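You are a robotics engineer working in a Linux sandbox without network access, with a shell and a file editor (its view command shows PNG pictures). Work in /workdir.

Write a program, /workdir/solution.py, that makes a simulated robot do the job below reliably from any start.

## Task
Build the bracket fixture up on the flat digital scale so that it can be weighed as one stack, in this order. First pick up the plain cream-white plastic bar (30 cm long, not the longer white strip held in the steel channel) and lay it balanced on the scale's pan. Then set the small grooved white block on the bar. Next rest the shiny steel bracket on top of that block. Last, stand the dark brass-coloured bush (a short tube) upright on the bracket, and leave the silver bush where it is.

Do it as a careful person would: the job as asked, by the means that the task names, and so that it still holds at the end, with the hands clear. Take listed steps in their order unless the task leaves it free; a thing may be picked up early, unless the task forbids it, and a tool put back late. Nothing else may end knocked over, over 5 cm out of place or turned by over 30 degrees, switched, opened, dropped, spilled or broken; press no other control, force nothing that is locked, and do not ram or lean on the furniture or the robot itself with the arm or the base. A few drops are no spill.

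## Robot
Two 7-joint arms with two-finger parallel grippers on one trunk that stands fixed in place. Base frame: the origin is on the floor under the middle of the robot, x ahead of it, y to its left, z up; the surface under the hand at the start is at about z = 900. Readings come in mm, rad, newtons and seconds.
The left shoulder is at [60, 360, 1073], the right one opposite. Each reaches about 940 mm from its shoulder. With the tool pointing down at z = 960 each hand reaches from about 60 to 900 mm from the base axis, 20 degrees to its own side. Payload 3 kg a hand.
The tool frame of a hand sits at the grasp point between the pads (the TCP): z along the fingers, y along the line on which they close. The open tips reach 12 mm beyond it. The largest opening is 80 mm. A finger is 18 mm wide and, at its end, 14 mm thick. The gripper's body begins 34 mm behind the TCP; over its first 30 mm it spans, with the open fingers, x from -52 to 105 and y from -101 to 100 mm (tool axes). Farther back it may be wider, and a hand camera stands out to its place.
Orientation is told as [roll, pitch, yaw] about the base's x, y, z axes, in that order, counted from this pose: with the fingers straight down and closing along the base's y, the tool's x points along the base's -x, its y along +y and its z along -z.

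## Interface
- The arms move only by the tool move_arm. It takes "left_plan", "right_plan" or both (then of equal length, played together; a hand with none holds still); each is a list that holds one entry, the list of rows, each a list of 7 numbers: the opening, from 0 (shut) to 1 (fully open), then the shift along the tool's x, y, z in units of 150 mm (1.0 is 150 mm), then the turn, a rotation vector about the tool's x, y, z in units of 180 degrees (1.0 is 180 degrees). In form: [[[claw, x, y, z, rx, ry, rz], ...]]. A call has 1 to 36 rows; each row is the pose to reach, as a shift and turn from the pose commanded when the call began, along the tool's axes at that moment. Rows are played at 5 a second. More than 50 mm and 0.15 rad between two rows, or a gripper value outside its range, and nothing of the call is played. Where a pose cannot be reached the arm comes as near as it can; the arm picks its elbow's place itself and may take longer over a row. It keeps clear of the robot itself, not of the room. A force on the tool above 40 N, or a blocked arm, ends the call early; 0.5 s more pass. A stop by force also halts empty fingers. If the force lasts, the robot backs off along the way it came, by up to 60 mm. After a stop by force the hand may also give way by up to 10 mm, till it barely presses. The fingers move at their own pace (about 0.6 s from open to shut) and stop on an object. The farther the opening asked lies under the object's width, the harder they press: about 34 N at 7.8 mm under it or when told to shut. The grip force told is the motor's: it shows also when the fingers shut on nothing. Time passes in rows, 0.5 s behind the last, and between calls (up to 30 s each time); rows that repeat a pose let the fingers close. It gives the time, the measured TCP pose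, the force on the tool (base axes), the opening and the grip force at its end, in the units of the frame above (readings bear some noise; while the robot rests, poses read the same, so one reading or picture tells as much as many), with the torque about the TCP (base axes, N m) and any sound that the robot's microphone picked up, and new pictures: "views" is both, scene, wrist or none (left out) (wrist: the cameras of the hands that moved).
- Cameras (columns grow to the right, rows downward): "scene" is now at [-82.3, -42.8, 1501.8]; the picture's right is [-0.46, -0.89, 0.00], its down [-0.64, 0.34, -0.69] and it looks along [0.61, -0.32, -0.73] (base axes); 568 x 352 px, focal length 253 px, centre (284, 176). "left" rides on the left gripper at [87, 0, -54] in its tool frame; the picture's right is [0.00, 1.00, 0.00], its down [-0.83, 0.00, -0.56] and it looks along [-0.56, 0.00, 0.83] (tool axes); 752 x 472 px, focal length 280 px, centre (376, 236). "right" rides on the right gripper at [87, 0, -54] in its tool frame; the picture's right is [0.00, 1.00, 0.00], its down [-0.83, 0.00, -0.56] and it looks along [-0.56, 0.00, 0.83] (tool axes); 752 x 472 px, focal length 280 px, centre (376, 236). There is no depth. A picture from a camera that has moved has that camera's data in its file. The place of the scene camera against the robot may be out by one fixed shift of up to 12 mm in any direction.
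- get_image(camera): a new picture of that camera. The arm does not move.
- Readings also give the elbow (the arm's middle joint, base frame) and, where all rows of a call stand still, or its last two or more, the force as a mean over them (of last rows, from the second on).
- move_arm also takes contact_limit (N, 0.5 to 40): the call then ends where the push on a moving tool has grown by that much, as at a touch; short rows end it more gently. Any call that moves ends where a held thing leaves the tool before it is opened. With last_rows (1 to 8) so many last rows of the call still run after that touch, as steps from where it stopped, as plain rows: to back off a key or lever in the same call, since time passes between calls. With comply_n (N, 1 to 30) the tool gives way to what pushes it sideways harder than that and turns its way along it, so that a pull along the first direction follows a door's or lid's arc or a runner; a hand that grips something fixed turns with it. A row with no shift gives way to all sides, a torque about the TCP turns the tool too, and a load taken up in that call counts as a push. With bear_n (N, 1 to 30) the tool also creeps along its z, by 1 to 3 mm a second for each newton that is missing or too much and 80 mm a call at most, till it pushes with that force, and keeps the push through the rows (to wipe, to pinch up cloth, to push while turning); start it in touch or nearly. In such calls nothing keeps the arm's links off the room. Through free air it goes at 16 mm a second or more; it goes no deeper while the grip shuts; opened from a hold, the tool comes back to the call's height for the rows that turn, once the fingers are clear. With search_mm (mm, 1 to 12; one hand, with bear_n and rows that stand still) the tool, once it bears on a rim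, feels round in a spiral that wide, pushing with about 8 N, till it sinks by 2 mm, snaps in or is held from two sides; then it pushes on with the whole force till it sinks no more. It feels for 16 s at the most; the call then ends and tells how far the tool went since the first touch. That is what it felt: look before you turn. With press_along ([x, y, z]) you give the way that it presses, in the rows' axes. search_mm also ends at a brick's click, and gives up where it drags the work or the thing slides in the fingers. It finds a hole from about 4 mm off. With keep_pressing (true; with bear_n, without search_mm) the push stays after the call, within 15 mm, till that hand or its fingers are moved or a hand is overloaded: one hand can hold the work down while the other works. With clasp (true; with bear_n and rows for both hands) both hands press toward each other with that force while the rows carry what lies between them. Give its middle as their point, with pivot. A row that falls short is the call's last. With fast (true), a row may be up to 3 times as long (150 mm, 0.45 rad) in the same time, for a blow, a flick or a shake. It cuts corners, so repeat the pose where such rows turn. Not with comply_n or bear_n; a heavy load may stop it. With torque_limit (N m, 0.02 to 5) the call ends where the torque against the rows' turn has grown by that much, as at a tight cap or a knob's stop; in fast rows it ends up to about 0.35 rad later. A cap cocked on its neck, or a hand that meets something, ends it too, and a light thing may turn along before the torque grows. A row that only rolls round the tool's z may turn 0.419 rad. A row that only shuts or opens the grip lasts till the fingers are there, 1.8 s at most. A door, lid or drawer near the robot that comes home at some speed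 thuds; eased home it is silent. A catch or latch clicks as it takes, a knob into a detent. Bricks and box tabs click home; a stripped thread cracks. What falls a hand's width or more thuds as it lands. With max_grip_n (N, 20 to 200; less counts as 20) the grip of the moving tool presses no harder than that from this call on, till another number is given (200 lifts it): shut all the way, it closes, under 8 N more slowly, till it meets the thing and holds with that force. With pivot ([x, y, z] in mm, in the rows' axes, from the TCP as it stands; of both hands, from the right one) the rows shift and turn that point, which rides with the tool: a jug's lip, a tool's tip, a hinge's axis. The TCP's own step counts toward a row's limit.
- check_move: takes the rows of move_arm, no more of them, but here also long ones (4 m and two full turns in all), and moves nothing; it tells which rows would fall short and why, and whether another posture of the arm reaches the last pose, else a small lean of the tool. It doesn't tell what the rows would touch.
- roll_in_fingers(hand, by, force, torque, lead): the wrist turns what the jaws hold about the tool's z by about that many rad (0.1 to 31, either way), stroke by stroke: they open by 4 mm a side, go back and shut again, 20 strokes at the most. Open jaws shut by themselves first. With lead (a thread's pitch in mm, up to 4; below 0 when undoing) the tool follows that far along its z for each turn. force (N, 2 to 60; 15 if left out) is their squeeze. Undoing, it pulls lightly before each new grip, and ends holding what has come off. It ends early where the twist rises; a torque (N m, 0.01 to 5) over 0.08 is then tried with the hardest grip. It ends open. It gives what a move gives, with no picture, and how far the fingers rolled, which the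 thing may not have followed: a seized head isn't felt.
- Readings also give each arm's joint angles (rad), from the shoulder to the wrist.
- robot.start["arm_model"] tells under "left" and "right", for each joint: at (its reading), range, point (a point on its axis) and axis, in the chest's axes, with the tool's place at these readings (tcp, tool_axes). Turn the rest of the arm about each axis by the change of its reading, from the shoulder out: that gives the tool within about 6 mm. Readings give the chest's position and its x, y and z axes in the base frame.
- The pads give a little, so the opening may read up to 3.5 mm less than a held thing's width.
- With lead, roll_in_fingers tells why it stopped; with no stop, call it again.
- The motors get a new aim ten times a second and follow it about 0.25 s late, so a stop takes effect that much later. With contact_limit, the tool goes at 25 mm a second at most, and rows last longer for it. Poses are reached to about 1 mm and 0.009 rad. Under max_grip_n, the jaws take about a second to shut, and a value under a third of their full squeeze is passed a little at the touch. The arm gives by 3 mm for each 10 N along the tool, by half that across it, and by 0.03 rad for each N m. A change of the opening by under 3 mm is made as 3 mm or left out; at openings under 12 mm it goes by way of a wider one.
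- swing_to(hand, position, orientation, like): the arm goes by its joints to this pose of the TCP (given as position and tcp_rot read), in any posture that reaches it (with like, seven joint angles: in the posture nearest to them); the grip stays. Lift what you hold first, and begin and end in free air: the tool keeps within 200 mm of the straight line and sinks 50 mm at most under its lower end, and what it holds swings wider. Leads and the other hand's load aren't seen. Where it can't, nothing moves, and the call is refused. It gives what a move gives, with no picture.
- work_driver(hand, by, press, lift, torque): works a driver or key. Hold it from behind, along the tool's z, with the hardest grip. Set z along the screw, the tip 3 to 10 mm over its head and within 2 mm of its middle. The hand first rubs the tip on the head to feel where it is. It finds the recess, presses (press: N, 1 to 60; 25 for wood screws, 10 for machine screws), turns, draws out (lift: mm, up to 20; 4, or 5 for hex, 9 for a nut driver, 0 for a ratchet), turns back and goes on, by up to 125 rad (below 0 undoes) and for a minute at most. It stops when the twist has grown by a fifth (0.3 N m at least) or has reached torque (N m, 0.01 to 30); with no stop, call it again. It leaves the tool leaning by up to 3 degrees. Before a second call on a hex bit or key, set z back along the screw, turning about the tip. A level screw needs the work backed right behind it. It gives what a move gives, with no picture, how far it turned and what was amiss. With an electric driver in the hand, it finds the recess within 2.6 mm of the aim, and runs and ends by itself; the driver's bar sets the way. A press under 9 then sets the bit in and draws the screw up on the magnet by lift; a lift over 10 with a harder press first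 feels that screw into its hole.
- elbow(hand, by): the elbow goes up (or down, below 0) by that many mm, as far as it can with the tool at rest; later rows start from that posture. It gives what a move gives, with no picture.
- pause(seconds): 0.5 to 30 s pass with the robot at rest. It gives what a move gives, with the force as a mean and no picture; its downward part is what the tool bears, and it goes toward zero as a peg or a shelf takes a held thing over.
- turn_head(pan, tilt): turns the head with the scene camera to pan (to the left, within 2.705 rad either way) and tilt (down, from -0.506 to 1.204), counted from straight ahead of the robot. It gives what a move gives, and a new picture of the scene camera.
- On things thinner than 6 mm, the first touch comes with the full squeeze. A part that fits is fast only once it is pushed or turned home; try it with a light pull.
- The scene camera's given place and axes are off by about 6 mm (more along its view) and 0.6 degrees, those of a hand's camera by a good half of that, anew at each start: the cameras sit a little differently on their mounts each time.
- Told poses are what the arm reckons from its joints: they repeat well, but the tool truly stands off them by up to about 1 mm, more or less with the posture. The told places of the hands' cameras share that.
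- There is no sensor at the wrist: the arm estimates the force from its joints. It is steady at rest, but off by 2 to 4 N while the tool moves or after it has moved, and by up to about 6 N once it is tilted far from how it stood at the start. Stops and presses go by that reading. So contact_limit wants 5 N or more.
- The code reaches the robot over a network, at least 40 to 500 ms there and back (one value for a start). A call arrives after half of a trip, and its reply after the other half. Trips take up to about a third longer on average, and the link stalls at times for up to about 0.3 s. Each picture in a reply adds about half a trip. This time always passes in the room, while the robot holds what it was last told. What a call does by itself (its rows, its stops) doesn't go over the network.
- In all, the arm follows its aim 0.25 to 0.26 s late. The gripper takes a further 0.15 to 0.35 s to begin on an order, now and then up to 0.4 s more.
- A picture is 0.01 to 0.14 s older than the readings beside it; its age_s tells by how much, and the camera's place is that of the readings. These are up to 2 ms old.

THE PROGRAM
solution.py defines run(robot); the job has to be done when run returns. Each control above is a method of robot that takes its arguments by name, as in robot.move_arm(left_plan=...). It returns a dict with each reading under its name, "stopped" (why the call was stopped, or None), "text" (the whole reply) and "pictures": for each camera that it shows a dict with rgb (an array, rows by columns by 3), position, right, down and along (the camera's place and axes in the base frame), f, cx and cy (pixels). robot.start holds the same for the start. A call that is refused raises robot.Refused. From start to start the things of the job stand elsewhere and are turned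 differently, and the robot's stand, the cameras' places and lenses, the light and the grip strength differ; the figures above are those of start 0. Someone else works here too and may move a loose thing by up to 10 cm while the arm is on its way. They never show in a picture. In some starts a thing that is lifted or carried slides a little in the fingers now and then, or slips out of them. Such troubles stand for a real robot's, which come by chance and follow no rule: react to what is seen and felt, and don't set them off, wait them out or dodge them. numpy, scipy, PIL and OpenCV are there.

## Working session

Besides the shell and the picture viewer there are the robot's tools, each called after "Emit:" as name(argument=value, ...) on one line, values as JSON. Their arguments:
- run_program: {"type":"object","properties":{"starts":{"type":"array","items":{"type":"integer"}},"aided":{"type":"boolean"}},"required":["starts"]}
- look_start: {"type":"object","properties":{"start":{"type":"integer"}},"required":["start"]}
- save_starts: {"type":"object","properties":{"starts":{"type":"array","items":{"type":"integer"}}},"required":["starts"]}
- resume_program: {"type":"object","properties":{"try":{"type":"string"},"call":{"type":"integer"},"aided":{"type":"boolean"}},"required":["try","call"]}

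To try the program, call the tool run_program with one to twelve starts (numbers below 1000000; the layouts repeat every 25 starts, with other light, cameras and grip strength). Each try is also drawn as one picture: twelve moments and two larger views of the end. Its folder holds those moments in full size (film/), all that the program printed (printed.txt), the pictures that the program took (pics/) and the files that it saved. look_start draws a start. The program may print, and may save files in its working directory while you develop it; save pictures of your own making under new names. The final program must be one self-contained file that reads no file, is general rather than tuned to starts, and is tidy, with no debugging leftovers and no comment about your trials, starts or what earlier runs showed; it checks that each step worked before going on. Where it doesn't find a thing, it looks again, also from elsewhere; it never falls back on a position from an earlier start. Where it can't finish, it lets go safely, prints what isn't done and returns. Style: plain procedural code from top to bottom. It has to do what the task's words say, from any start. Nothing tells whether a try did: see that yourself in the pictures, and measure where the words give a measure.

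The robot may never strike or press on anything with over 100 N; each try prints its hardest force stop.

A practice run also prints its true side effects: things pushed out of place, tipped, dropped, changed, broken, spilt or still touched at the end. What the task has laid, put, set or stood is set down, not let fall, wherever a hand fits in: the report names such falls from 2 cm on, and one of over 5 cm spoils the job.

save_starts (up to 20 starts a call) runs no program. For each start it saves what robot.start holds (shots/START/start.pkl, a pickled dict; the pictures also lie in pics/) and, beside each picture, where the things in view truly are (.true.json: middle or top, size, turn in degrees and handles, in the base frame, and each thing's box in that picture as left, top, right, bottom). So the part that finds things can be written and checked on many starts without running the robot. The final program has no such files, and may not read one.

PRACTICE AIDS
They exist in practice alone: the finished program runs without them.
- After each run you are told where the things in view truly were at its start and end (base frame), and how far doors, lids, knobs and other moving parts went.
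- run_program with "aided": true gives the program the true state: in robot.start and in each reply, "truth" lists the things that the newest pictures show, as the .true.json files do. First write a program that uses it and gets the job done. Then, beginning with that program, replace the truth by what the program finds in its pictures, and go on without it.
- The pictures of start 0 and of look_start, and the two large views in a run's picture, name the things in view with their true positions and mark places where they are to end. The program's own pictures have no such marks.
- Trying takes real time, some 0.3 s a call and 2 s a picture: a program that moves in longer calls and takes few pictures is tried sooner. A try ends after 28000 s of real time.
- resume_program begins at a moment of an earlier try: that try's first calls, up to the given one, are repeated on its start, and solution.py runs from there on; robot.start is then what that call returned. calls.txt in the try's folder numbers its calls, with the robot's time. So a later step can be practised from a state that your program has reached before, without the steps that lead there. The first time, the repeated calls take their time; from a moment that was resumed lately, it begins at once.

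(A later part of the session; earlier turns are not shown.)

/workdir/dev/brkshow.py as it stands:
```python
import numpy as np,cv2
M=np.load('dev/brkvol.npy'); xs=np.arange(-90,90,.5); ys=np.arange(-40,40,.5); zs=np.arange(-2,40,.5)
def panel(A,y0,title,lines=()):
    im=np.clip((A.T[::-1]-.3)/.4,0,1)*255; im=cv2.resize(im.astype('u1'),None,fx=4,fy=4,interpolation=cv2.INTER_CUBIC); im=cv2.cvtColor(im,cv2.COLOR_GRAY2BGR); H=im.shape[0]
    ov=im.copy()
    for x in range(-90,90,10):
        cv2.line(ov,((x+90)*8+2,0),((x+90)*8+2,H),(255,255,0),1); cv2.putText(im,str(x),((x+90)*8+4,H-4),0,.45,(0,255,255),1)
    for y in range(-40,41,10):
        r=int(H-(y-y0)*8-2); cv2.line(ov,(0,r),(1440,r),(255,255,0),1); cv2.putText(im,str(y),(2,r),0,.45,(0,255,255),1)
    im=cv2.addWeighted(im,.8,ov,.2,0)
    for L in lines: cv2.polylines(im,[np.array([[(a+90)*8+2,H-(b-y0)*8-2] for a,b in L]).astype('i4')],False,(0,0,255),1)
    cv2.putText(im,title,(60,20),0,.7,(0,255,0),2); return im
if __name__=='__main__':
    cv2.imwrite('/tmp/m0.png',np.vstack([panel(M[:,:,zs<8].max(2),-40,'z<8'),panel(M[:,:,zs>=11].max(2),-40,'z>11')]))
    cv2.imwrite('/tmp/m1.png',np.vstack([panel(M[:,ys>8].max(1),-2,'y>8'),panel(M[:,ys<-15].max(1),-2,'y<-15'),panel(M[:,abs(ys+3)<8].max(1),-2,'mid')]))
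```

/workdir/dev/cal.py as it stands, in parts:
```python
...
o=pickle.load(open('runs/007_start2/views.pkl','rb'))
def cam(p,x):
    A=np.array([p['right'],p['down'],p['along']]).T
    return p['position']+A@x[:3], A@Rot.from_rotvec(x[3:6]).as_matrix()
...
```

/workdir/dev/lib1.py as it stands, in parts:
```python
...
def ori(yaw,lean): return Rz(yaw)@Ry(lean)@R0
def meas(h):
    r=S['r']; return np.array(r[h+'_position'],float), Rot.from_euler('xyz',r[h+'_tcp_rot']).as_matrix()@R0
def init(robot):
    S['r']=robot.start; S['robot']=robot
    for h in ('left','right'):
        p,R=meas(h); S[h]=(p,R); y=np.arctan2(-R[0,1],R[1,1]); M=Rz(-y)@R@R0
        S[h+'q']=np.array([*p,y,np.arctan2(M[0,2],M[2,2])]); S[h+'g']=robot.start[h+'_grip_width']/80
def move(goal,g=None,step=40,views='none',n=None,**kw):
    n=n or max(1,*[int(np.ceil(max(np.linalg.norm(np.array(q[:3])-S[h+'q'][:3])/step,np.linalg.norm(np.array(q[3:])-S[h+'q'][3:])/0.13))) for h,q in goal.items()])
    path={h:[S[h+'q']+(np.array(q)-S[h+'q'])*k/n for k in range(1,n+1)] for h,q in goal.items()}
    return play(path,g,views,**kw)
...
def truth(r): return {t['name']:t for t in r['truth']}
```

View /tmp/m0.png

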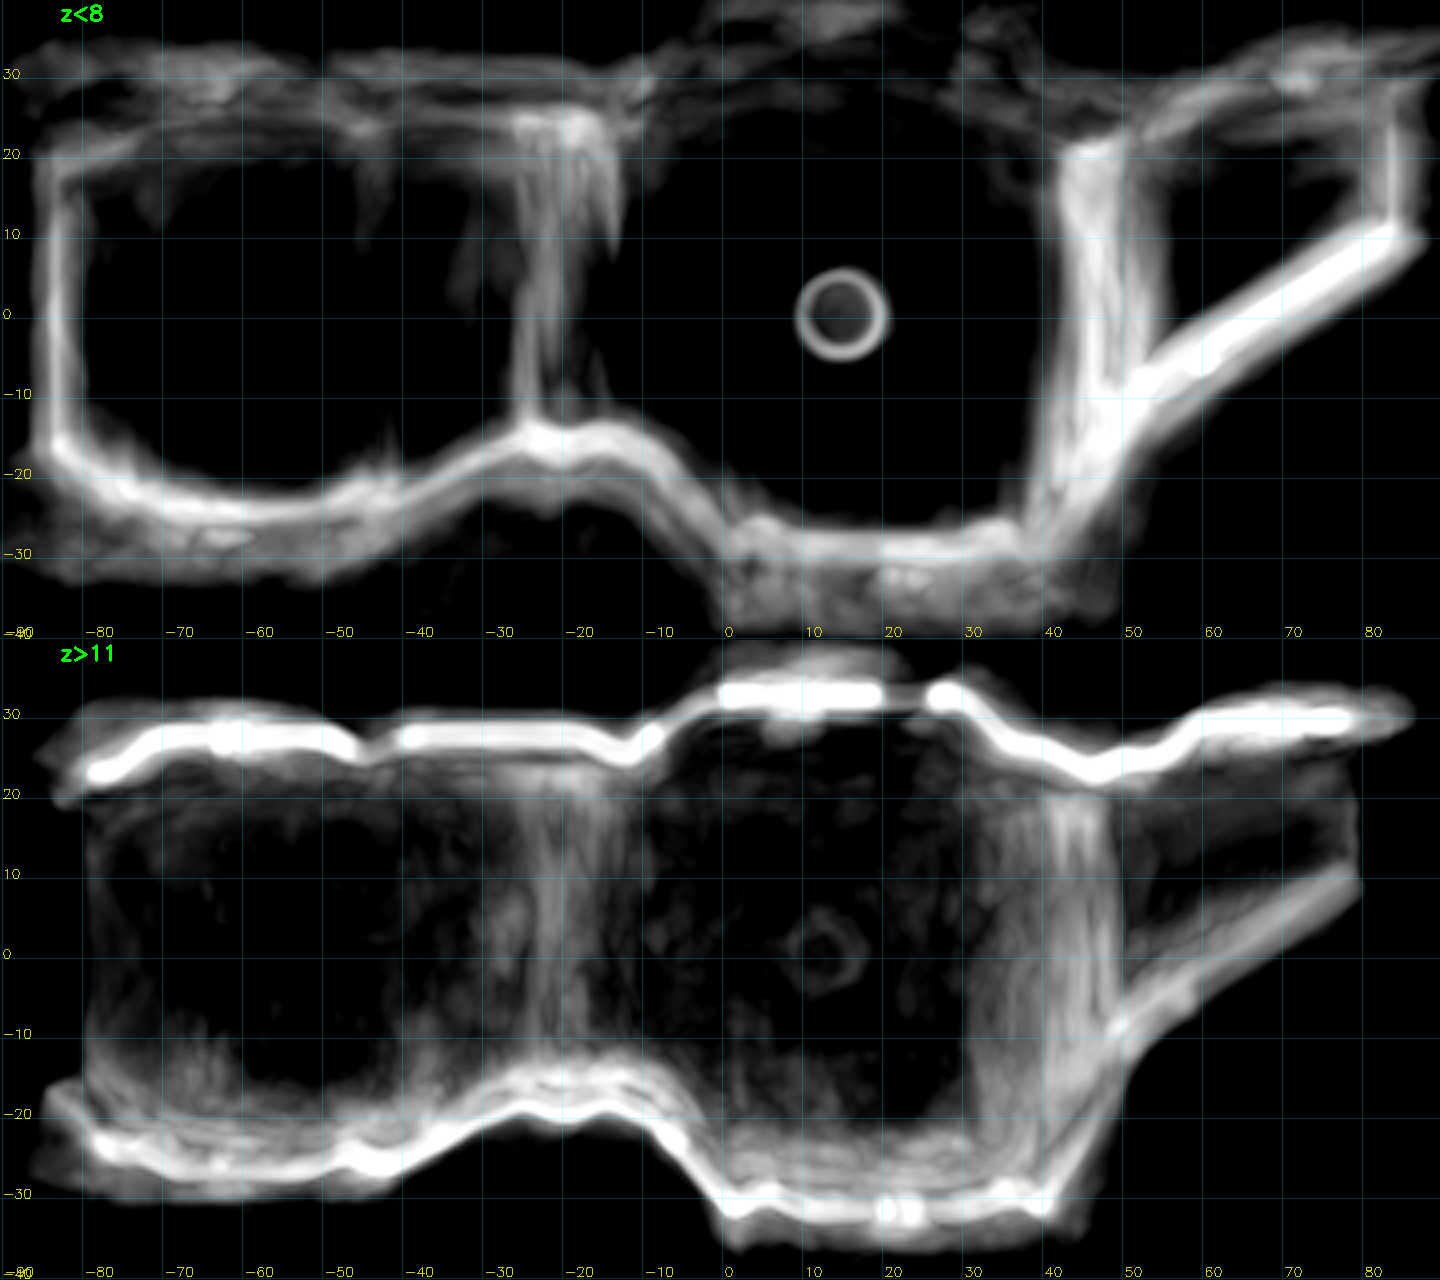

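View /tmp/m1.png

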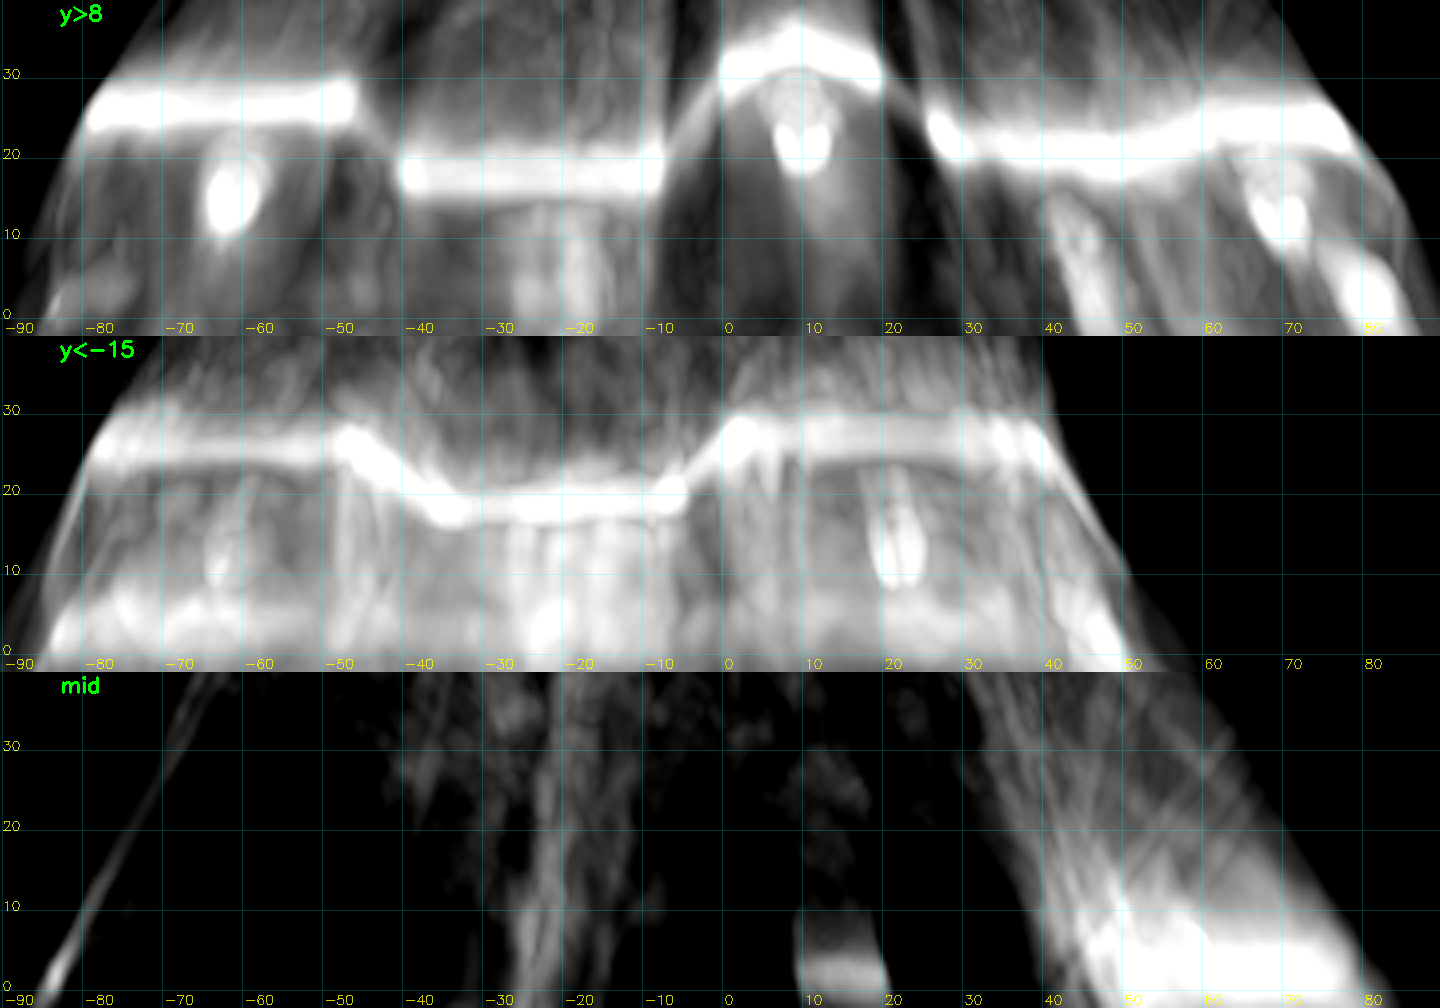

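```bash
cd /workdir
python3 - <<'E'
import sys; sys.path.insert(0,'dev')
from cal import *
im=np.median([v[2]['rgb'] for v in o],0).astype('u1')
c=im[300:472,20:280]; k=5
c=cv2.resize(np.clip(c*1.3,0,255).astype('u1')[...,::-1],None,fx=k,fy=k,interpolation=cv2.INTER_CUBIC)
for x in range(20,280,20): cv2.line(c,((x-20)*k+2,0),((x-20)*k+2,12),(0,255,255)); cv2.putText(c,str(x),((x-20)*k,26),0,.5,(0,255,255))
for y in range(300,472,20): cv2.line(c,(0,(y-300)*k+2),(12,(y-300)*k+2),(0,255,255)); cv2.putText(c,str(y),(14,(y-300)*k+6),0,.5,(0,255,255))
cv2.imwrite('/tmp/m0.png',c)
E
```

```text
(no output)
```

View /tmp/m0.png

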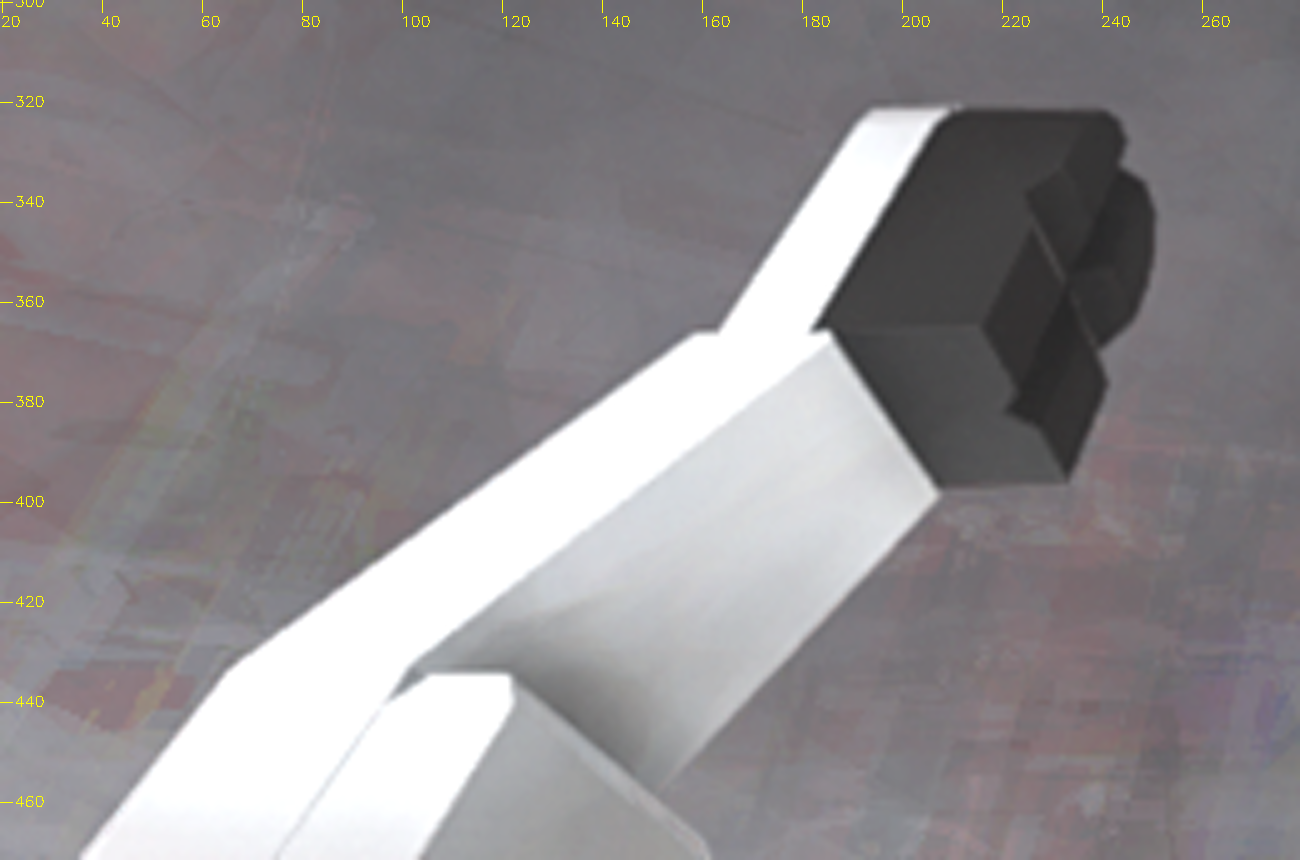

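```bash
cd /workdir
cat dev/lib1.py > solution.py; cat >> solution.py <<'E'
def run(robot):
    init(robot)
    out=[]
    def keep(r,hs):
        for h in hs: out.append(dict(hand=h,pic=r['pictures'][h],tool=meas(h),width=r[h+'_grip_width']))
    keep(robot.start,('left','right'))
    def aim(c,tilt):
        lean=np.radians(34.25-tilt); R=ori(0,lean)
        return [*(np.array(c)-R@np.array([87,0,-54])),0,lean]
    T=truth(robot.start)
    for L,Rr in [(((370,480,1330),22),((480,60,1260),34)),(((510,300,1260),34),((510,-280,1260),34)),(((480,-60,1260),34),((370,-440,1330),22)),(((330,200,1330),15),((330,-200,1330),15))]:
        move({'left':aim(*L),'right':aim(*Rr)})
        r=move({'left':aim(*L),'right':aim(*Rr)},views='wrist'); keep(r,('left','right')); T.update(truth(r))
    pickle.dump((out,T),open('survey.pkl','wb'))
E
python3 - <<'E'
import sys; sys.path.insert(0,'dev')
from cal import *
x=np.load('dev/cal.npy'); v=o[3]; p=v[2]; c,A=cam(p,x); tp,tR=v[4]
c=tR.T@(c-tp); A=tR.T@A; print(c, tR.T@(p['position']-tp))
for u,w,X in [(35,472,10.5),(65.5,433.2,10.5),(158,365.8,9),(163,365.8,9),(193,321,9),(240,321,9),(208,322,9),(182,365,9),(185.5,365.5,9),(207,398,-9),(151,457,-10),(233,396,-9),(250,342,0)]:
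    d=A@np.array([(u-375.5)/p['f'],(w-235.5)/p['f'],1]); print(u,w,np.round(c+d*(X-c[0])/d[0],2))
E
```

```text
[ 83.98525838   5.01911625 -51.15520585] [ 86.48716926   0.94176595 -53.14548552]
35 472 [ 10.5  -64.74 -30.63]
65.5 433.2 [ 10.5  -64.78 -23.64]
158 365.8 [  9.   -55.29  -6.61]
163 365.8 [  9.   -53.9   -6.61]
193 321 [  9.   -53.68   8.78]
240 321 [  9.   -38.43   8.79]
208 322 [  9.   -48.62   8.38]
182 365 [  9.   -48.73  -6.38]
185.5 365.5 [  9.   -47.67  -6.53]
207 398 [ -9.   -47.54  -6.69]
151 457 [-10.   -55.82 -21.72]
233 396 [ -9.   -39.59  -6.09]
250 342 [  0.   -36.83   7.24]
```

Emit:
run_program(starts=[0,1,5,7,9,11,14,15,19,20,21,24], aided=true)

```text
start 0: the program ran to its end; ended at 23 s after 8 calls; force stops 0; side effects: none; picture: runs/008_start0/film.png
truly, at the start (base frame, mm): white bar middle [460.0, -250.0, 1036.0], turned -90.0 degrees; parts scale pan top [488.0, -76.0, 918.0], turned -90.0 degrees; white nest block middle [869.0, 41.0, 913.0], turned -163.0 degrees; steel bracket middle [726.0, -330.0, 917.0], turned -160.0 degrees; brass bush middle [862.0, -84.0, 917.0], turned -173.0 degrees; parts bin middle [470.0, -250.0, 962.0], turned -90.0 degrees; blue reset button middle [695.0, -505.0, 977.0], slid to -0.0 (shut 0.0, open 4.0); green push button middle [695.0, -553.0, 977.0], slid to -0.0 (shut 0.0, open 4.0); parts scale tare button middle [384.0, -131.0, 919.0], slid to -0.0 (shut 0.0, open 2.0); yellow weld button middle [695.0, -601.0, 977.0], slid to -0.0 (shut 0.0, open 4.0); parts scale middle [470.0, -76.0, 909.0], turned -90.0 degrees; steel bush middle [690.0, 14.0, 917.0], turned -90.0 degrees
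truly, at the end (base frame, mm): white bar middle [460.0, -250.0, 1036.0], turned -90.0 degrees; parts scale pan top [488.0, -76.0, 918.0], turned -90.0 degrees; white nest block middle [869.0, 41.0, 913.0], turned -163.0 degrees; steel bracket middle [726.0, -330.0, 917.0], turned -160.0 degrees; brass bush middle [862.0, -84.0, 917.0], turned -173.0 degrees; parts bin middle [470.0, -250.0, 962.0], turned -90.0 degrees; parts scale tare button middle [384.0, -131.0, 919.0], slid to -0.0 (shut 0.0, open 2.0); parts scale middle [470.0, -76.0, 909.0], turned -90.0 degrees
truly, parts that move: blue reset button slides from 0 (shut) to 4 (open) mm: -0 at the start, -0 to -0 on the way, -0 at the end; green push button slides from 0 (shut) to 4 (open) mm: -0 at the start, -0 to -0 on the way, -0 at the end; parts scale tare button slides from 0 (shut) to 2 (open) mm: -0 at the start, -0 to -0 on the way, -0 at the end; yellow weld button slides from 0 (shut) to 4 (open) mm: -0 at the start, -0 to -0 on the way, -0 at the end; white teach button slides from 0 (shut) to 4 (open) mm: -0 at the start, -0 to -0 on the way, -0 at the end

start 1: the program ran to its end; ended at 18 s after 8 calls; force stops 0; side effects: none; picture: runs/008_start1/film.png
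truly, at the start (base frame, mm): white bar middle [460.0, -300.0, 1036.0], turned -90.0 degrees; parts scale pan top [488.0, -49.0, 918.0], turned -90.0 degrees; white nest block middle [691.0, 423.0, 913.0], turned -131.0 degrees; steel bracket middle [673.0, -328.0, 917.0], turned 68.0 degrees; brass bush middle [638.0, 105.0, 917.0], turned -57.0 degrees; parts bin middle [470.0, -300.0, 962.0], turned -90.0 degrees; blue reset button middle [695.0, -555.0, 977.0], slid to -0.0 (shut 0.0, open 4.0); steel bush middle [690.0, 41.0, 917.0], turned -90.0 degrees; green push button middle [695.0, -603.0, 977.0], slid to -0.0 (shut 0.0, open 4.0); parts scale middle [470.0, -49.0, 909.0], turned -90.0 degrees; parts scale tare button middle [384.0, -104.0, 919.0], slid to -0.0 (shut 0.0, open 2.0); yellow weld button middle [695.0, -651.0, 977.0], slid to -0.0 (shut 0.0, open 4.0)
truly, at the end (base frame, mm): white bar middle [460.0, -300.0, 1036.0], turned -90.0 degrees; parts scale pan top [488.0, -49.0, 918.0], turned -90.0 degrees; white nest block middle [691.0, 423.0, 913.0], turned -131.0 degrees; steel bracket middle [673.0, -328.0, 917.0], turned 68.0 degrees; brass bush middle [638.0, 105.0, 917.0], turned -57.0 degrees; parts bin middle [470.0, -300.0, 962.0], turned -90.0 degrees; parts scale tare button middle [384.0, -104.0, 919.0], slid to -0.0 (shut 0.0, open 2.0); parts scale middle [470.0, -49.0, 909.0], turned -90.0 degrees
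truly, parts that move: blue reset button slides from 0 (shut) to 4 (open) mm: -0 at the start, -0 to -0 on the way, -0 at the end; green push button slides from 0 (shut) to 4 (open) mm: -0 at the start, -0 to -0 on the way, -0 at the end; parts scale tare button slides from 0 (shut) to 2 (open) mm: -0 at the start, -0 to -0 on the way, -0 at the end; yellow weld button slides from 0 (shut) to 4 (open) mm: -0 at the start, -0 to -0 on the way, -0 at the end

start 5: the program ran to its end; ended at 19 s after 8 calls; force stops 0; side effects: none; picture: runs/008_start5/film.png
truly, at the start (base frame, mm): white bar middle [410.0, -350.0, 1036.0], turned -90.0 degrees; parts scale pan top [438.0, 52.0, 918.0], turned -90.0 degrees; white nest block middle [670.0, 478.0, 913.0], turned -81.0 degrees; steel bracket middle [646.0, -259.0, 917.0], turned 76.0 degrees; brass bush middle [770.0, -87.0, 917.0], turned -90.0 degrees; steel bush middle [640.0, 142.0, 917.0], turned -90.0 degrees; parts bin middle [420.0, -350.0, 962.0], turned -90.0 degrees; parts scale middle [420.0, 52.0, 909.0], turned -90.0 degrees
truly, at the end (base frame, mm): white bar middle [410.0, -350.0, 1036.0], turned -90.0 degrees; parts scale pan top [438.0, 52.0, 918.0], turned -90.0 degrees; white nest block middle [670.0, 478.0, 913.0], turned -81.0 degrees; steel bracket middle [646.0, -259.0, 917.0], turned 76.0 degrees; brass bush middle [770.0, -87.0, 917.0], turned -90.0 degrees; parts bin middle [420.0, -350.0, 962.0], turned -90.0 degrees; parts scale middle [420.0, 52.0, 909.0], turned -90.0 degrees; parts scale tare button middle [334.0, -3.0, 919.0], slid to -0.0 (shut 0.0, open 2.0); steel bush middle [640.0, 142.0, 917.0], turned -90.0 degrees
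truly, parts that move: parts scale tare button slides from 0 (shut) to 2 (open) mm: -0 at the start, -0 to -0 on the way, -0 at the end; blue reset button slides from 0 (shut) to 4 (open) mm: -0 at the start, -0 to -0 on the way, -0 at the end; green push button slides from 0 (shut) to 4 (open) mm: -0 at the start, -0 to -0 on the way, -0 at the end; yellow weld button slides from 0 (shut) to 4 (open) mm: -0 at the start, -0 to -0 on the way, -0 at the end

start 7: the program ran to its end; ended at 15 s after 8 calls; force stops 0; side effects: none; picture: runs/008_start7/film.png
truly, at the start (base frame, mm): white bar middle [460.0, -250.0, 1036.0], turned -90.0 degrees; parts scale pan top [488.0, -50.0, 918.0], turned -90.0 degrees; white nest block middle [779.0, 216.0, 913.0], turned -37.0 degrees; steel bracket middle [705.0, -268.0, 917.0], turned 81.0 degrees; brass bush middle [550.0, 193.0, 917.0], turned 85.0 degrees; parts bin middle [470.0, -250.0, 962.0], turned -90.0 degrees; blue reset button middle [695.0, -505.0, 977.0], slid to -0.0 (shut 0.0, open 4.0); steel bush middle [690.0, 40.0, 917.0], turned -90.0 degrees; parts scale middle [470.0, -50.0, 909.0], turned -90.0 degrees; green push button middle [695.0, -553.0, 977.0], slid to -0.0 (shut 0.0, open 4.0); yellow weld button middle [695.0, -601.0, 977.0], slid to -0.0 (shut 0.0, open 4.0); white teach button middle [695.0, -649.0, 977.0], slid to -0.0 (shut 0.0, open 4.0)
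truly, at the end (base frame, mm): white bar middle [460.0, -250.0, 1036.0], turned -90.0 degrees; parts scale pan top [488.0, -50.0, 918.0], turned -90.0 degrees; white nest block middle [779.0, 216.0, 913.0], turned -37.0 degrees; steel bracket middle [705.0, -268.0, 917.0], turned 81.0 degrees; brass bush middle [550.0, 193.0, 917.0], turned 85.0 degrees; parts bin middle [470.0, -250.0, 962.0], turned -90.0 degrees; parts scale tare button middle [384.0, -105.0, 919.0], slid to -0.0 (shut 0.0, open 2.0); parts scale middle [470.0, -50.0, 909.0], turned -90.0 degrees
truly, parts that move: blue reset button slides from 0 (shut) to 4 (open) mm: -0 at the start, -0 to -0 on the way, -0 at the end; green push button slides from 0 (shut) to 4 (open) mm: -0 at the start, -0 to -0 on the way, -0 at the end; yellow weld button slides from 0 (shut) to 4 (open) mm: -0 at the start, -0 to -0 on the way, -0 at the end; white teach button slides from 0 (shut) to 4 (open) mm: -0 at the start, -0 to -0 on the way, -0 at the end; parts scale tare button slides from 0 (shut) to 2 (open) mm: -0 at the start, -0 to -0 on the way, -0 at the end

start 9: the program ran to its end; ended at 14 s after 8 calls; force stops 0; side effects: none; picture: runs/008_start9/film.png
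truly, at the start (base frame, mm): white bar middle [410.0, -350.0, 1036.0], turned -90.0 degrees; parts scale pan top [517.0, -20.0, 918.0], turned -90.0 degrees; white nest block middle [547.0, 333.0, 913.0], turned -9.0 degrees; steel bracket middle [906.0, -77.0, 917.0], turned -121.0 degrees; brass bush middle [661.0, -201.0, 917.0], turned 24.0 degrees; parts bin middle [420.0, -350.0, 962.0], turned -90.0 degrees; parts scale middle [499.0, -20.0, 909.0], turned -90.0 degrees; steel bush middle [719.0, 70.0, 917.0], turned -90.0 degrees; parts scale tare button middle [413.0, -75.0, 919.0], slid to -0.0 (shut 0.0, open 2.0); nut middle [858.0, -305.0, 918.0], turned -90.0 degrees; nut middle [858.0, -349.0, 918.0], turned -50.0 degrees
truly, at the end (base frame, mm): white bar middle [410.0, -350.0, 1036.0], turned -90.0 degrees; parts scale pan top [517.0, -20.0, 918.0], turned -90.0 degrees; white nest block middle [547.0, 333.0, 913.0], turned -9.0 degrees; steel bracket middle [906.0, -77.0, 917.0], turned -121.0 degrees; brass bush middle [661.0, -201.0, 917.0], turned 24.0 degrees; parts bin middle [420.0, -350.0, 962.0], turned -90.0 degrees; parts scale tare button middle [413.0, -75.0, 919.0], slid to -0.0 (shut 0.0, open 2.0); parts scale middle [499.0, -20.0, 909.0], turned -90.0 degrees
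truly, parts that move: parts scale tare button slides from 0 (shut) to 2 (open) mm: -0 at the start, -0 to -0 on the way, -0 at the end; blue reset button slides from 0 (shut) to 4 (open) mm: -0 at the start, -0 to -0 on the way, -0 at the end; green push button slides from 0 (shut) to 4 (open) mm: -0 at the start, -0 to -0 on the way, -0 at the end; yellow weld button slides from 0 (shut) to 4 (open) mm: -0 at the start, -0 to -0 on the way, -0 at the end

start 11: the program ran to its end; ended at 17 s after 8 calls; force stops 0; side effects: none; picture: runs/008_start11/film.png
truly, at the start (base frame, mm): white bar middle [410.0, -300.0, 1036.0], turned -90.0 degrees; parts scale pan top [438.0, -116.0, 918.0], turned -90.0 degrees; white nest block middle [699.0, 297.0, 913.0], turned 89.0 degrees; steel bracket middle [670.0, -385.0, 917.0], turned -46.0 degrees; brass bush middle [771.0, 39.0, 917.0], turned 135.0 degrees; parts bin middle [420.0, -300.0, 962.0], turned -90.0 degrees; parts scale middle [420.0, -116.0, 909.0], turned -90.0 degrees; steel bush middle [640.0, -26.0, 917.0], turned -90.0 degrees; blue reset button middle [645.0, -555.0, 977.0], slid to -0.0 (shut 0.0, open 4.0); green push button middle [645.0, -603.0, 977.0], slid to -0.0 (shut 0.0, open 4.0)
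truly, at the end (base frame, mm): white bar middle [410.0, -300.0, 1036.0], turned -90.0 degrees; parts scale pan top [438.0, -116.0, 918.0], turned -90.0 degrees; white nest block middle [699.0, 297.0, 913.0], turned 89.0 degrees; steel bracket middle [670.0, -385.0, 917.0], turned -46.0 degrees; brass bush middle [771.0, 39.0, 917.0], turned 135.0 degrees; parts bin middle [420.0, -300.0, 962.0], turned -90.0 degrees; parts scale tare button middle [334.0, -171.0, 919.0], slid to -0.0 (shut 0.0, open 2.0); parts scale middle [420.0, -116.0, 909.0], turned -90.0 degrees; steel bush middle [640.0, -26.0, 917.0], turned -90.0 degrees
truly, parts that move: blue reset button slides from 0 (shut) to 4 (open) mm: -0 at the start, -0 to -0 on the way, -0 at the end; green push button slides from 0 (shut) to 4 (open) mm: -0 at the start, -0 to -0 on the way, -0 at the end; press ram slides from 0 (shut) to 62 (open) mm: -0 at the start, -0 to -0 on the way, -0 at the end; yellow weld button slides from 0 (shut) to 4 (open) mm: -0 at the start, -0 to -0 on the way, -0 at the end; white teach button slides from 0 (shut) to 4 (open) mm: -0 at the start, -0 to -0 on the way, -0 at the end; parts scale tare button slides from 0 (shut) to 2 (open) mm: -0 at the start, -0 to -0 on the way, -0 at the end

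start 14: the program ran to its end; ended at 15 s after 8 calls; force stops 0; side effects: none; picture: runs/008_start14/film.png
truly, at the start (base frame, mm): white bar middle [310.0, -50.0, 1036.0], turned -90.0 degrees; parts scale pan top [428.0, 280.0, 918.0], turned -90.0 degrees; white nest block middle [567.0, 442.0, 913.0], turned -3.0 degrees; steel bracket middle [863.0, 175.0, 917.0], turned 76.0 degrees; brass bush middle [520.0, 133.0, 917.0], turned -103.0 degrees; parts scale middle [410.0, 280.0, 909.0], turned -90.0 degrees; nut middle [758.0, -49.0, 918.0], turned -50.0 degrees; nut middle [758.0, -5.0, 918.0], turned -90.0 degrees; blue reset button middle [545.0, -305.0, 977.0], slid to -0.0 (shut 0.0, open 4.0); press ram middle [820.0, -320.0, 1120.0], slid to -0.0 (shut 0.0, open 62.0); nut middle [782.0, -27.0, 918.0], turned -70.0 degrees; steel parts dish middle [773.0, -25.0, 921.0], turned -90.0 degrees; parts scale tare button middle [324.0, 225.0, 919.0], slid to -0.0 (shut 0.0, open 2.0); steel bush middle [630.0, 370.0, 917.0], turned -90.0 degrees; green push button middle [545.0, -353.0, 977.0], slid to -0.0 (shut 0.0, open 4.0); parts bin middle [320.0, -50.0, 962.0], turned -90.0 degrees
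truly, at the end (base frame, mm): white bar middle [310.0, -50.0, 1036.0], turned -90.0 degrees; parts scale pan top [428.0, 280.0, 918.0], turned -90.0 degrees; white nest block middle [567.0, 442.0, 913.0], turned -3.0 degrees; steel bracket middle [863.0, 175.0, 917.0], turned 76.0 degrees; brass bush middle [520.0, 133.0, 917.0], turned -103.0 degrees; blue reset button middle [545.0, -305.0, 977.0], slid to -0.0 (shut 0.0, open 4.0); parts scale tare button middle [324.0, 225.0, 919.0], slid to -0.0 (shut 0.0, open 2.0); green push button middle [545.0, -353.0, 977.0], slid to -0.0 (shut 0.0, open 4.0); parts scale middle [410.0, 280.0, 909.0], turned -90.0 degrees; parts bin middle [320.0, -50.0, 962.0], turned -90.0 degrees; yellow weld button middle [545.0, -401.0, 977.0], slid to -0.0 (shut 0.0, open 4.0); white teach button middle [545.0, -449.0, 977.0], slid to -0.0 (shut 0.0, open 4.0); steel bush middle [630.0, 370.0, 917.0], turned -90.0 degrees; red main switch middle [540.0, -525.0, 981.0], turned to 90.0 degrees (shut 0.0, open 90.0)
truly, parts that move: blue reset button slides from 0 (shut) to 4 (open) mm: -0 at the start, -0 to -0 on the way, -0 at the end; press ram slides from 0 (shut) to 62 (open) mm: -0 at the start, -0 to -0 on the way, -0 at the end; parts scale tare button slides from 0 (shut) to 2 (open) mm: -0 at the start, -0 to -0 on the way, -0 at the end; green push button slides from 0 (shut) to 4 (open) mm: -0 at the start, -0 to -0 on the way, -0 at the end; yellow weld button slides from 0 (shut) to 4 (open) mm: -0 at the start, -0 to -0 on the way, -0 at the end; white teach button slides from 0 (shut) to 4 (open) mm: -0 at the start, -0 to -0 on the way, -0 at the end; press lever turns from 0 (shut) to 115 (open) degrees: -0 at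 the start, -0 to -0 on the way, -0 at the end; red emergency stop button slides from 0 (shut) to 8 (open) mm: 0 at the start, 0 to 0 on the way, 0 at the end

start 15: the program ran to its end; ended at 17 s after 8 calls; force stops 0; side effects: none; picture: runs/008_start15/film.png
truly, at the start (base frame, mm): white bar middle [460.0, -350.0, 1036.0], turned -90.0 degrees; parts scale pan top [488.0, -94.0, 918.0], turned -90.0 degrees; white nest block middle [844.0, -17.0, 913.0], turned -52.0 degrees; steel bracket middle [733.0, -403.0, 917.0], turned -80.0 degrees; brass bush middle [789.0, 102.0, 917.0], turned -166.0 degrees; parts bin middle [470.0, -350.0, 962.0], turned -90.0 degrees; blue reset button middle [695.0, -605.0, 977.0], slid to -0.0 (shut 0.0, open 4.0); parts scale tare button middle [384.0, -149.0, 919.0], slid to -0.0 (shut 0.0, open 2.0); parts scale middle [470.0, -94.0, 909.0], turned -90.0 degrees; green push button middle [695.0, -653.0, 977.0], slid to -0.0 (shut 0.0, open 4.0); steel bush middle [690.0, -4.0, 917.0], turned -90.0 degrees; yellow weld button middle [695.0, -701.0, 977.0], slid to -0.0 (shut 0.0, open 4.0)
truly, at the end (base frame, mm): white bar middle [460.0, -350.0, 1036.0], turned -90.0 degrees; parts scale pan top [488.0, -94.0, 918.0], turned -90.0 degrees; white nest block middle [844.0, -17.0, 913.0], turned -52.0 degrees; steel bracket middle [733.0, -403.0, 917.0], turned -80.0 degrees; brass bush middle [789.0, 102.0, 917.0], turned -166.0 degrees; parts scale tare button middle [384.0, -149.0, 919.0], slid to -0.0 (shut 0.0, open 2.0); parts bin middle [470.0, -350.0, 962.0], turned -90.0 degrees; parts scale middle [470.0, -94.0, 909.0], turned -90.0 degrees
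truly, parts that move: blue reset button slides from 0 (shut) to 4 (open) mm: -0 at the start, -0 to -0 on the way, -0 at the end; parts scale tare button slides from 0 (shut) to 2 (open) mm: -0 at the start, -0 to -0 on the way, -0 at the end; green push button slides from 0 (shut) to 4 (open) mm: -0 at the start, -0 to -0 on the way, -0 at the end; yellow weld button slides from 0 (shut) to 4 (open) mm: -0 at the start, -0 to -0 on the way, -0 at the end

start 19: the program ran to its end; ended at 15 s after 8 calls; force stops 0; side effects: none; picture: runs/008_start19/film.png
truly, at the start (base frame, mm): white bar middle [460.0, -350.0, 1036.0], turned -90.0 degrees; parts scale pan top [488.0, -103.0, 918.0], turned -90.0 degrees; white nest block middle [772.0, 161.0, 913.0], turned 98.0 degrees; steel bracket middle [786.0, -355.0, 917.0], turned -94.0 degrees; brass bush middle [616.0, -195.0, 917.0], turned 30.0 degrees; parts bin middle [470.0, -350.0, 962.0], turned -90.0 degrees; blue reset button middle [695.0, -605.0, 977.0], slid to -0.0 (shut 0.0, open 4.0); green push button middle [695.0, -653.0, 977.0], slid to -0.0 (shut 0.0, open 4.0); parts scale middle [470.0, -103.0, 909.0], turned -90.0 degrees; steel bush middle [690.0, -13.0, 917.0], turned -90.0 degrees; yellow weld button middle [695.0, -701.0, 977.0], slid to -0.0 (shut 0.0, open 4.0); parts scale tare button middle [384.0, -158.0, 919.0], slid to -0.0 (shut 0.0, open 2.0)
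truly, at the end (base frame, mm): white bar middle [460.0, -350.0, 1036.0], turned -90.0 degrees; parts scale pan top [488.0, -103.0, 918.0], turned -90.0 degrees; white nest block middle [772.0, 161.0, 913.0], turned 98.0 degrees; steel bracket middle [786.0, -355.0, 917.0], turned -94.0 degrees; brass bush middle [616.0, -195.0, 917.0], turned 30.0 degrees; parts scale tare button middle [384.0, -158.0, 919.0], slid to -0.0 (shut 0.0, open 2.0); parts bin middle [470.0, -350.0, 962.0], turned -90.0 degrees; parts scale middle [470.0, -103.0, 909.0], turned -90.0 degrees
truly, parts that move: blue reset button slides from 0 (shut) to 4 (open) mm: -0 at the start, -0 to -0 on the way, -0 at the end; green push button slides from 0 (shut) to 4 (open) mm: -0 at the start, -0 to -0 on the way, -0 at the end; yellow weld button slides from 0 (shut) to 4 (open) mm: -0 at the start, -0 to -0 on the way, -0 at the end; parts scale tare button slides from 0 (shut) to 2 (open) mm: -0 at the start, -0 to -0 on the way, -0 at the end

start 20: the program ran to its end; ended at 14 s after 8 calls; force stops 0; side effects: none; picture: runs/008_start20/film.png
truly, at the start (base frame, mm): white bar middle [410.0, -300.0, 1036.0], turned -90.0 degrees; parts scale pan top [438.0, 165.0, 918.0], turned -90.0 degrees; white nest block middle [849.0, 520.0, 913.0], turned 150.0 degrees; steel bracket middle [821.0, -45.0, 917.0], turned -148.0 degrees; brass bush middle [800.0, 268.0, 917.0], turned 44.0 degrees; steel bush middle [640.0, 255.0, 917.0], turned -90.0 degrees; parts scale middle [420.0, 165.0, 909.0], turned -90.0 degrees; parts bin middle [420.0, -300.0, 962.0], turned -90.0 degrees; parts scale tare button middle [334.0, 110.0, 919.0], slid to -0.0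 (shut 0.0, open 2.0); nut middle [858.0, -255.0, 918.0], turned -90.0 degrees
truly, at the end (base frame, mm): white bar middle [410.0, -300.0, 1036.0], turned -90.0 degrees; parts scale pan top [438.0, 165.0, 918.0], turned -90.0 degrees; white nest block middle [849.0, 520.0, 913.0], turned 150.0 degrees; steel bracket middle [821.0, -45.0, 917.0], turned -148.0 degrees; brass bush middle [800.0, 268.0, 917.0], turned 44.0 degrees; parts bin middle [420.0, -300.0, 962.0], turned -90.0 degrees; parts scale middle [420.0, 165.0, 909.0], turned -90.0 degrees; parts scale tare button middle [334.0, 110.0, 919.0], slid to -0.0 (shut 0.0, open 2.0); steel bush middle [640.0, 255.0, 917.0], turned -90.0 degrees
truly, parts that move: parts scale tare button slides from 0 (shut) to 2 (open) mm: -0 at the start, -0 to -0 on the way, -0 at the end; press ram slides from 0 (shut) to 62 (open) mm: -0 at the start, -0 to -0 on the way, -0 at the end; blue reset button slides from 0 (shut) to 4 (open) mm: -0 at the start, -0 to -0 on the way, -0 at the end; green push button slides from 0 (shut) to 4 (open) mm: -0 at the start, -0 to -0 on the way, -0 at the end; yellow weld button slides from 0 (shut) to 4 (open) mm: -0 at the start, -0 to -0 on the way, -0 at the end; white teach button slides from 0 (shut) to 4 (open) mm: -0 at the start, -0 to -0 on the way, -0 at the end

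start 21: the program ran to its end; ended at 18 s after 8 calls; force stops 0; side effects: none; picture: runs/008_start21/film.png
truly, at the start (base frame, mm): white bar middle [410.0, -350.0, 1036.0], turned -90.0 degrees; parts scale pan top [438.0, 162.0, 918.0], turned -90.0 degrees; white nest block middle [813.0, 427.0, 913.0], turned -102.0 degrees; steel bracket middle [482.0, -48.0, 917.0], turned -138.0 degrees; brass bush middle [704.0, 146.0, 917.0], turned -15.0 degrees; parts bin middle [420.0, -350.0, 962.0], turned -90.0 degrees; steel bush middle [640.0, 252.0, 917.0], turned -90.0 degrees; nut middle [858.0, -305.0, 918.0], turned -90.0 degrees; nut middle [858.0, -349.0, 918.0], turned -50.0 degrees; steel parts dish middle [873.0, -325.0, 921.0], turned -90.0 degrees; parts scale middle [420.0, 162.0, 909.0], turned -90.0 degrees; nut middle [882.0, -327.0, 918.0], turned -70.0 degrees
truly, at the end (base frame, mm): white bar middle [410.0, -350.0, 1036.0], turned -90.0 degrees; parts scale pan top [438.0, 162.0, 918.0], turned -90.0 degrees; white nest block middle [813.0, 427.0, 913.0], turned -102.0 degrees; steel bracket middle [482.0, -48.0, 917.0], turned -138.0 degrees; brass bush middle [704.0, 146.0, 917.0], turned -15.0 degrees; parts scale middle [420.0, 162.0, 909.0], turned -90.0 degrees; parts bin middle [420.0, -350.0, 962.0], turned -90.0 degrees; parts scale tare button middle [334.0, 107.0, 919.0], slid to -0.0 (shut 0.0, open 2.0); steel bush middle [640.0, 252.0, 917.0], turned -90.0 degrees
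truly, parts that move: parts scale tare button slides from 0 (shut) to 2 (open) mm: -0 at the start, -0 to -0 on the way, -0 at the end; blue reset button slides from 0 (shut) to 4 (open) mm: -0 at the start, -0 to -0 on the way, -0 at the end; green push button slides from 0 (shut) to 4 (open) mm: -0 at the start, -0 to -0 on the way, -0 at the end; yellow weld button slides from 0 (shut) to 4 (open) mm: -0 at the start, -0 to -0 on the way, -0 at the end

start 24: the program ran to its end; ended at 18 s after 8 calls; force stops 0; side effects: none; picture: runs/008_start24/film.png
truly, at the start (base frame, mm): white bar middle [410.0, -250.0, 1036.0], turned -90.0 degrees; parts scale pan top [472.0, 80.0, 918.0], turned -90.0 degrees; white nest block middle [494.0, 412.0, 913.0], turned -144.0 degrees; steel bracket middle [647.0, -242.0, 917.0], turned -59.0 degrees; brass bush middle [732.0, 97.0, 917.0], turned -133.0 degrees; parts bin middle [420.0, -250.0, 962.0], turned -90.0 degrees; steel bush middle [674.0, 170.0, 917.0], turned -90.0 degrees; blue reset button middle [645.0, -505.0, 977.0], slid to -0.0 (shut 0.0, open 4.0); parts scale middle [454.0, 80.0, 909.0], turned -90.0 degrees; nut middle [858.0, -205.0, 918.0], turned -90.0 degrees; nut middle [858.0, -249.0, 918.0], turned -50.0 degrees; steel parts dish middle [873.0, -225.0, 921.0], turned -90.0 degrees; nut middle [882.0, -227.0, 918.0], turned -70.0 degrees; green push button middle [645.0, -553.0, 977.0], slid to -0.0 (shut 0.0, open 4.0); parts scale tare button middle [368.0, 25.0, 919.0], slid to -0.0 (shut 0.0, open 2.0)
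truly, at the end (base frame, mm): white bar middle [410.0, -250.0, 1036.0], turned -90.0 degrees; parts scale pan top [472.0, 80.0, 918.0], turned -90.0 degrees; white nest block middle [494.0, 412.0, 913.0], turned -144.0 degrees; steel bracket middle [647.0, -242.0, 917.0], turned -59.0 degrees; brass bush middle [732.0, 97.0, 917.0], turned -133.0 degrees; parts bin middle [420.0, -250.0, 962.0], turned -90.0 degrees; parts scale middle [454.0, 80.0, 909.0], turned -90.0 degrees; parts scale tare button middle [368.0, 25.0, 919.0], slid to -0.0 (shut 0.0, open 2.0); steel bush middle [674.0, 170.0, 917.0], turned -90.0 degrees
truly, parts that move: blue reset button slides from 0 (shut) to 4 (open) mm: -0 at the start, -0 to -0 on the way, -0 at the end; green push button slides from 0 (shut) to 4 (open) mm: -0 at the start, -0 to -0 on the way, -0 at the end; parts scale tare button slides from 0 (shut) to 2 (open) mm: -0 at the start, -0 to -0 on the way, -0 at the end; press ram slides from 0 (shut) to 62 (open) mm: -0 at the start, -0 to -0 on the way, -0 at the end; yellow weld button slides from 0 (shut) to 4 (open) mm: -0 at the start, -0 to -0 on the way, -0 at the end; white teach button slides from 0 (shut) to 4 (open) mm: -0 at the start, -0 to -0 on the way, -0 at the end; red main switch turns from 0 (shut) to 90 (open) degrees: 90 at the start, 90 to 90 on the way, 90 at the end
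```

```bash
cd /workdir
python3 - <<'E'
import pickle
from PIL import Image
W=Image.new('RGB',(4*470,4*295))
for j,s in enumerate((0,14)):
    o,T=pickle.load(open(f'runs/008_start{s}/survey.pkl','rb'))
    for i,v in enumerate(o[2:]):
        W.paste(Image.fromarray(v['pic']['rgb']).resize((470,295),Image.LANCZOS),((i%4)*470,(j*2+i//4)*295))
W.save('/tmp/m0.png')
E
```

```text
(no output)
```

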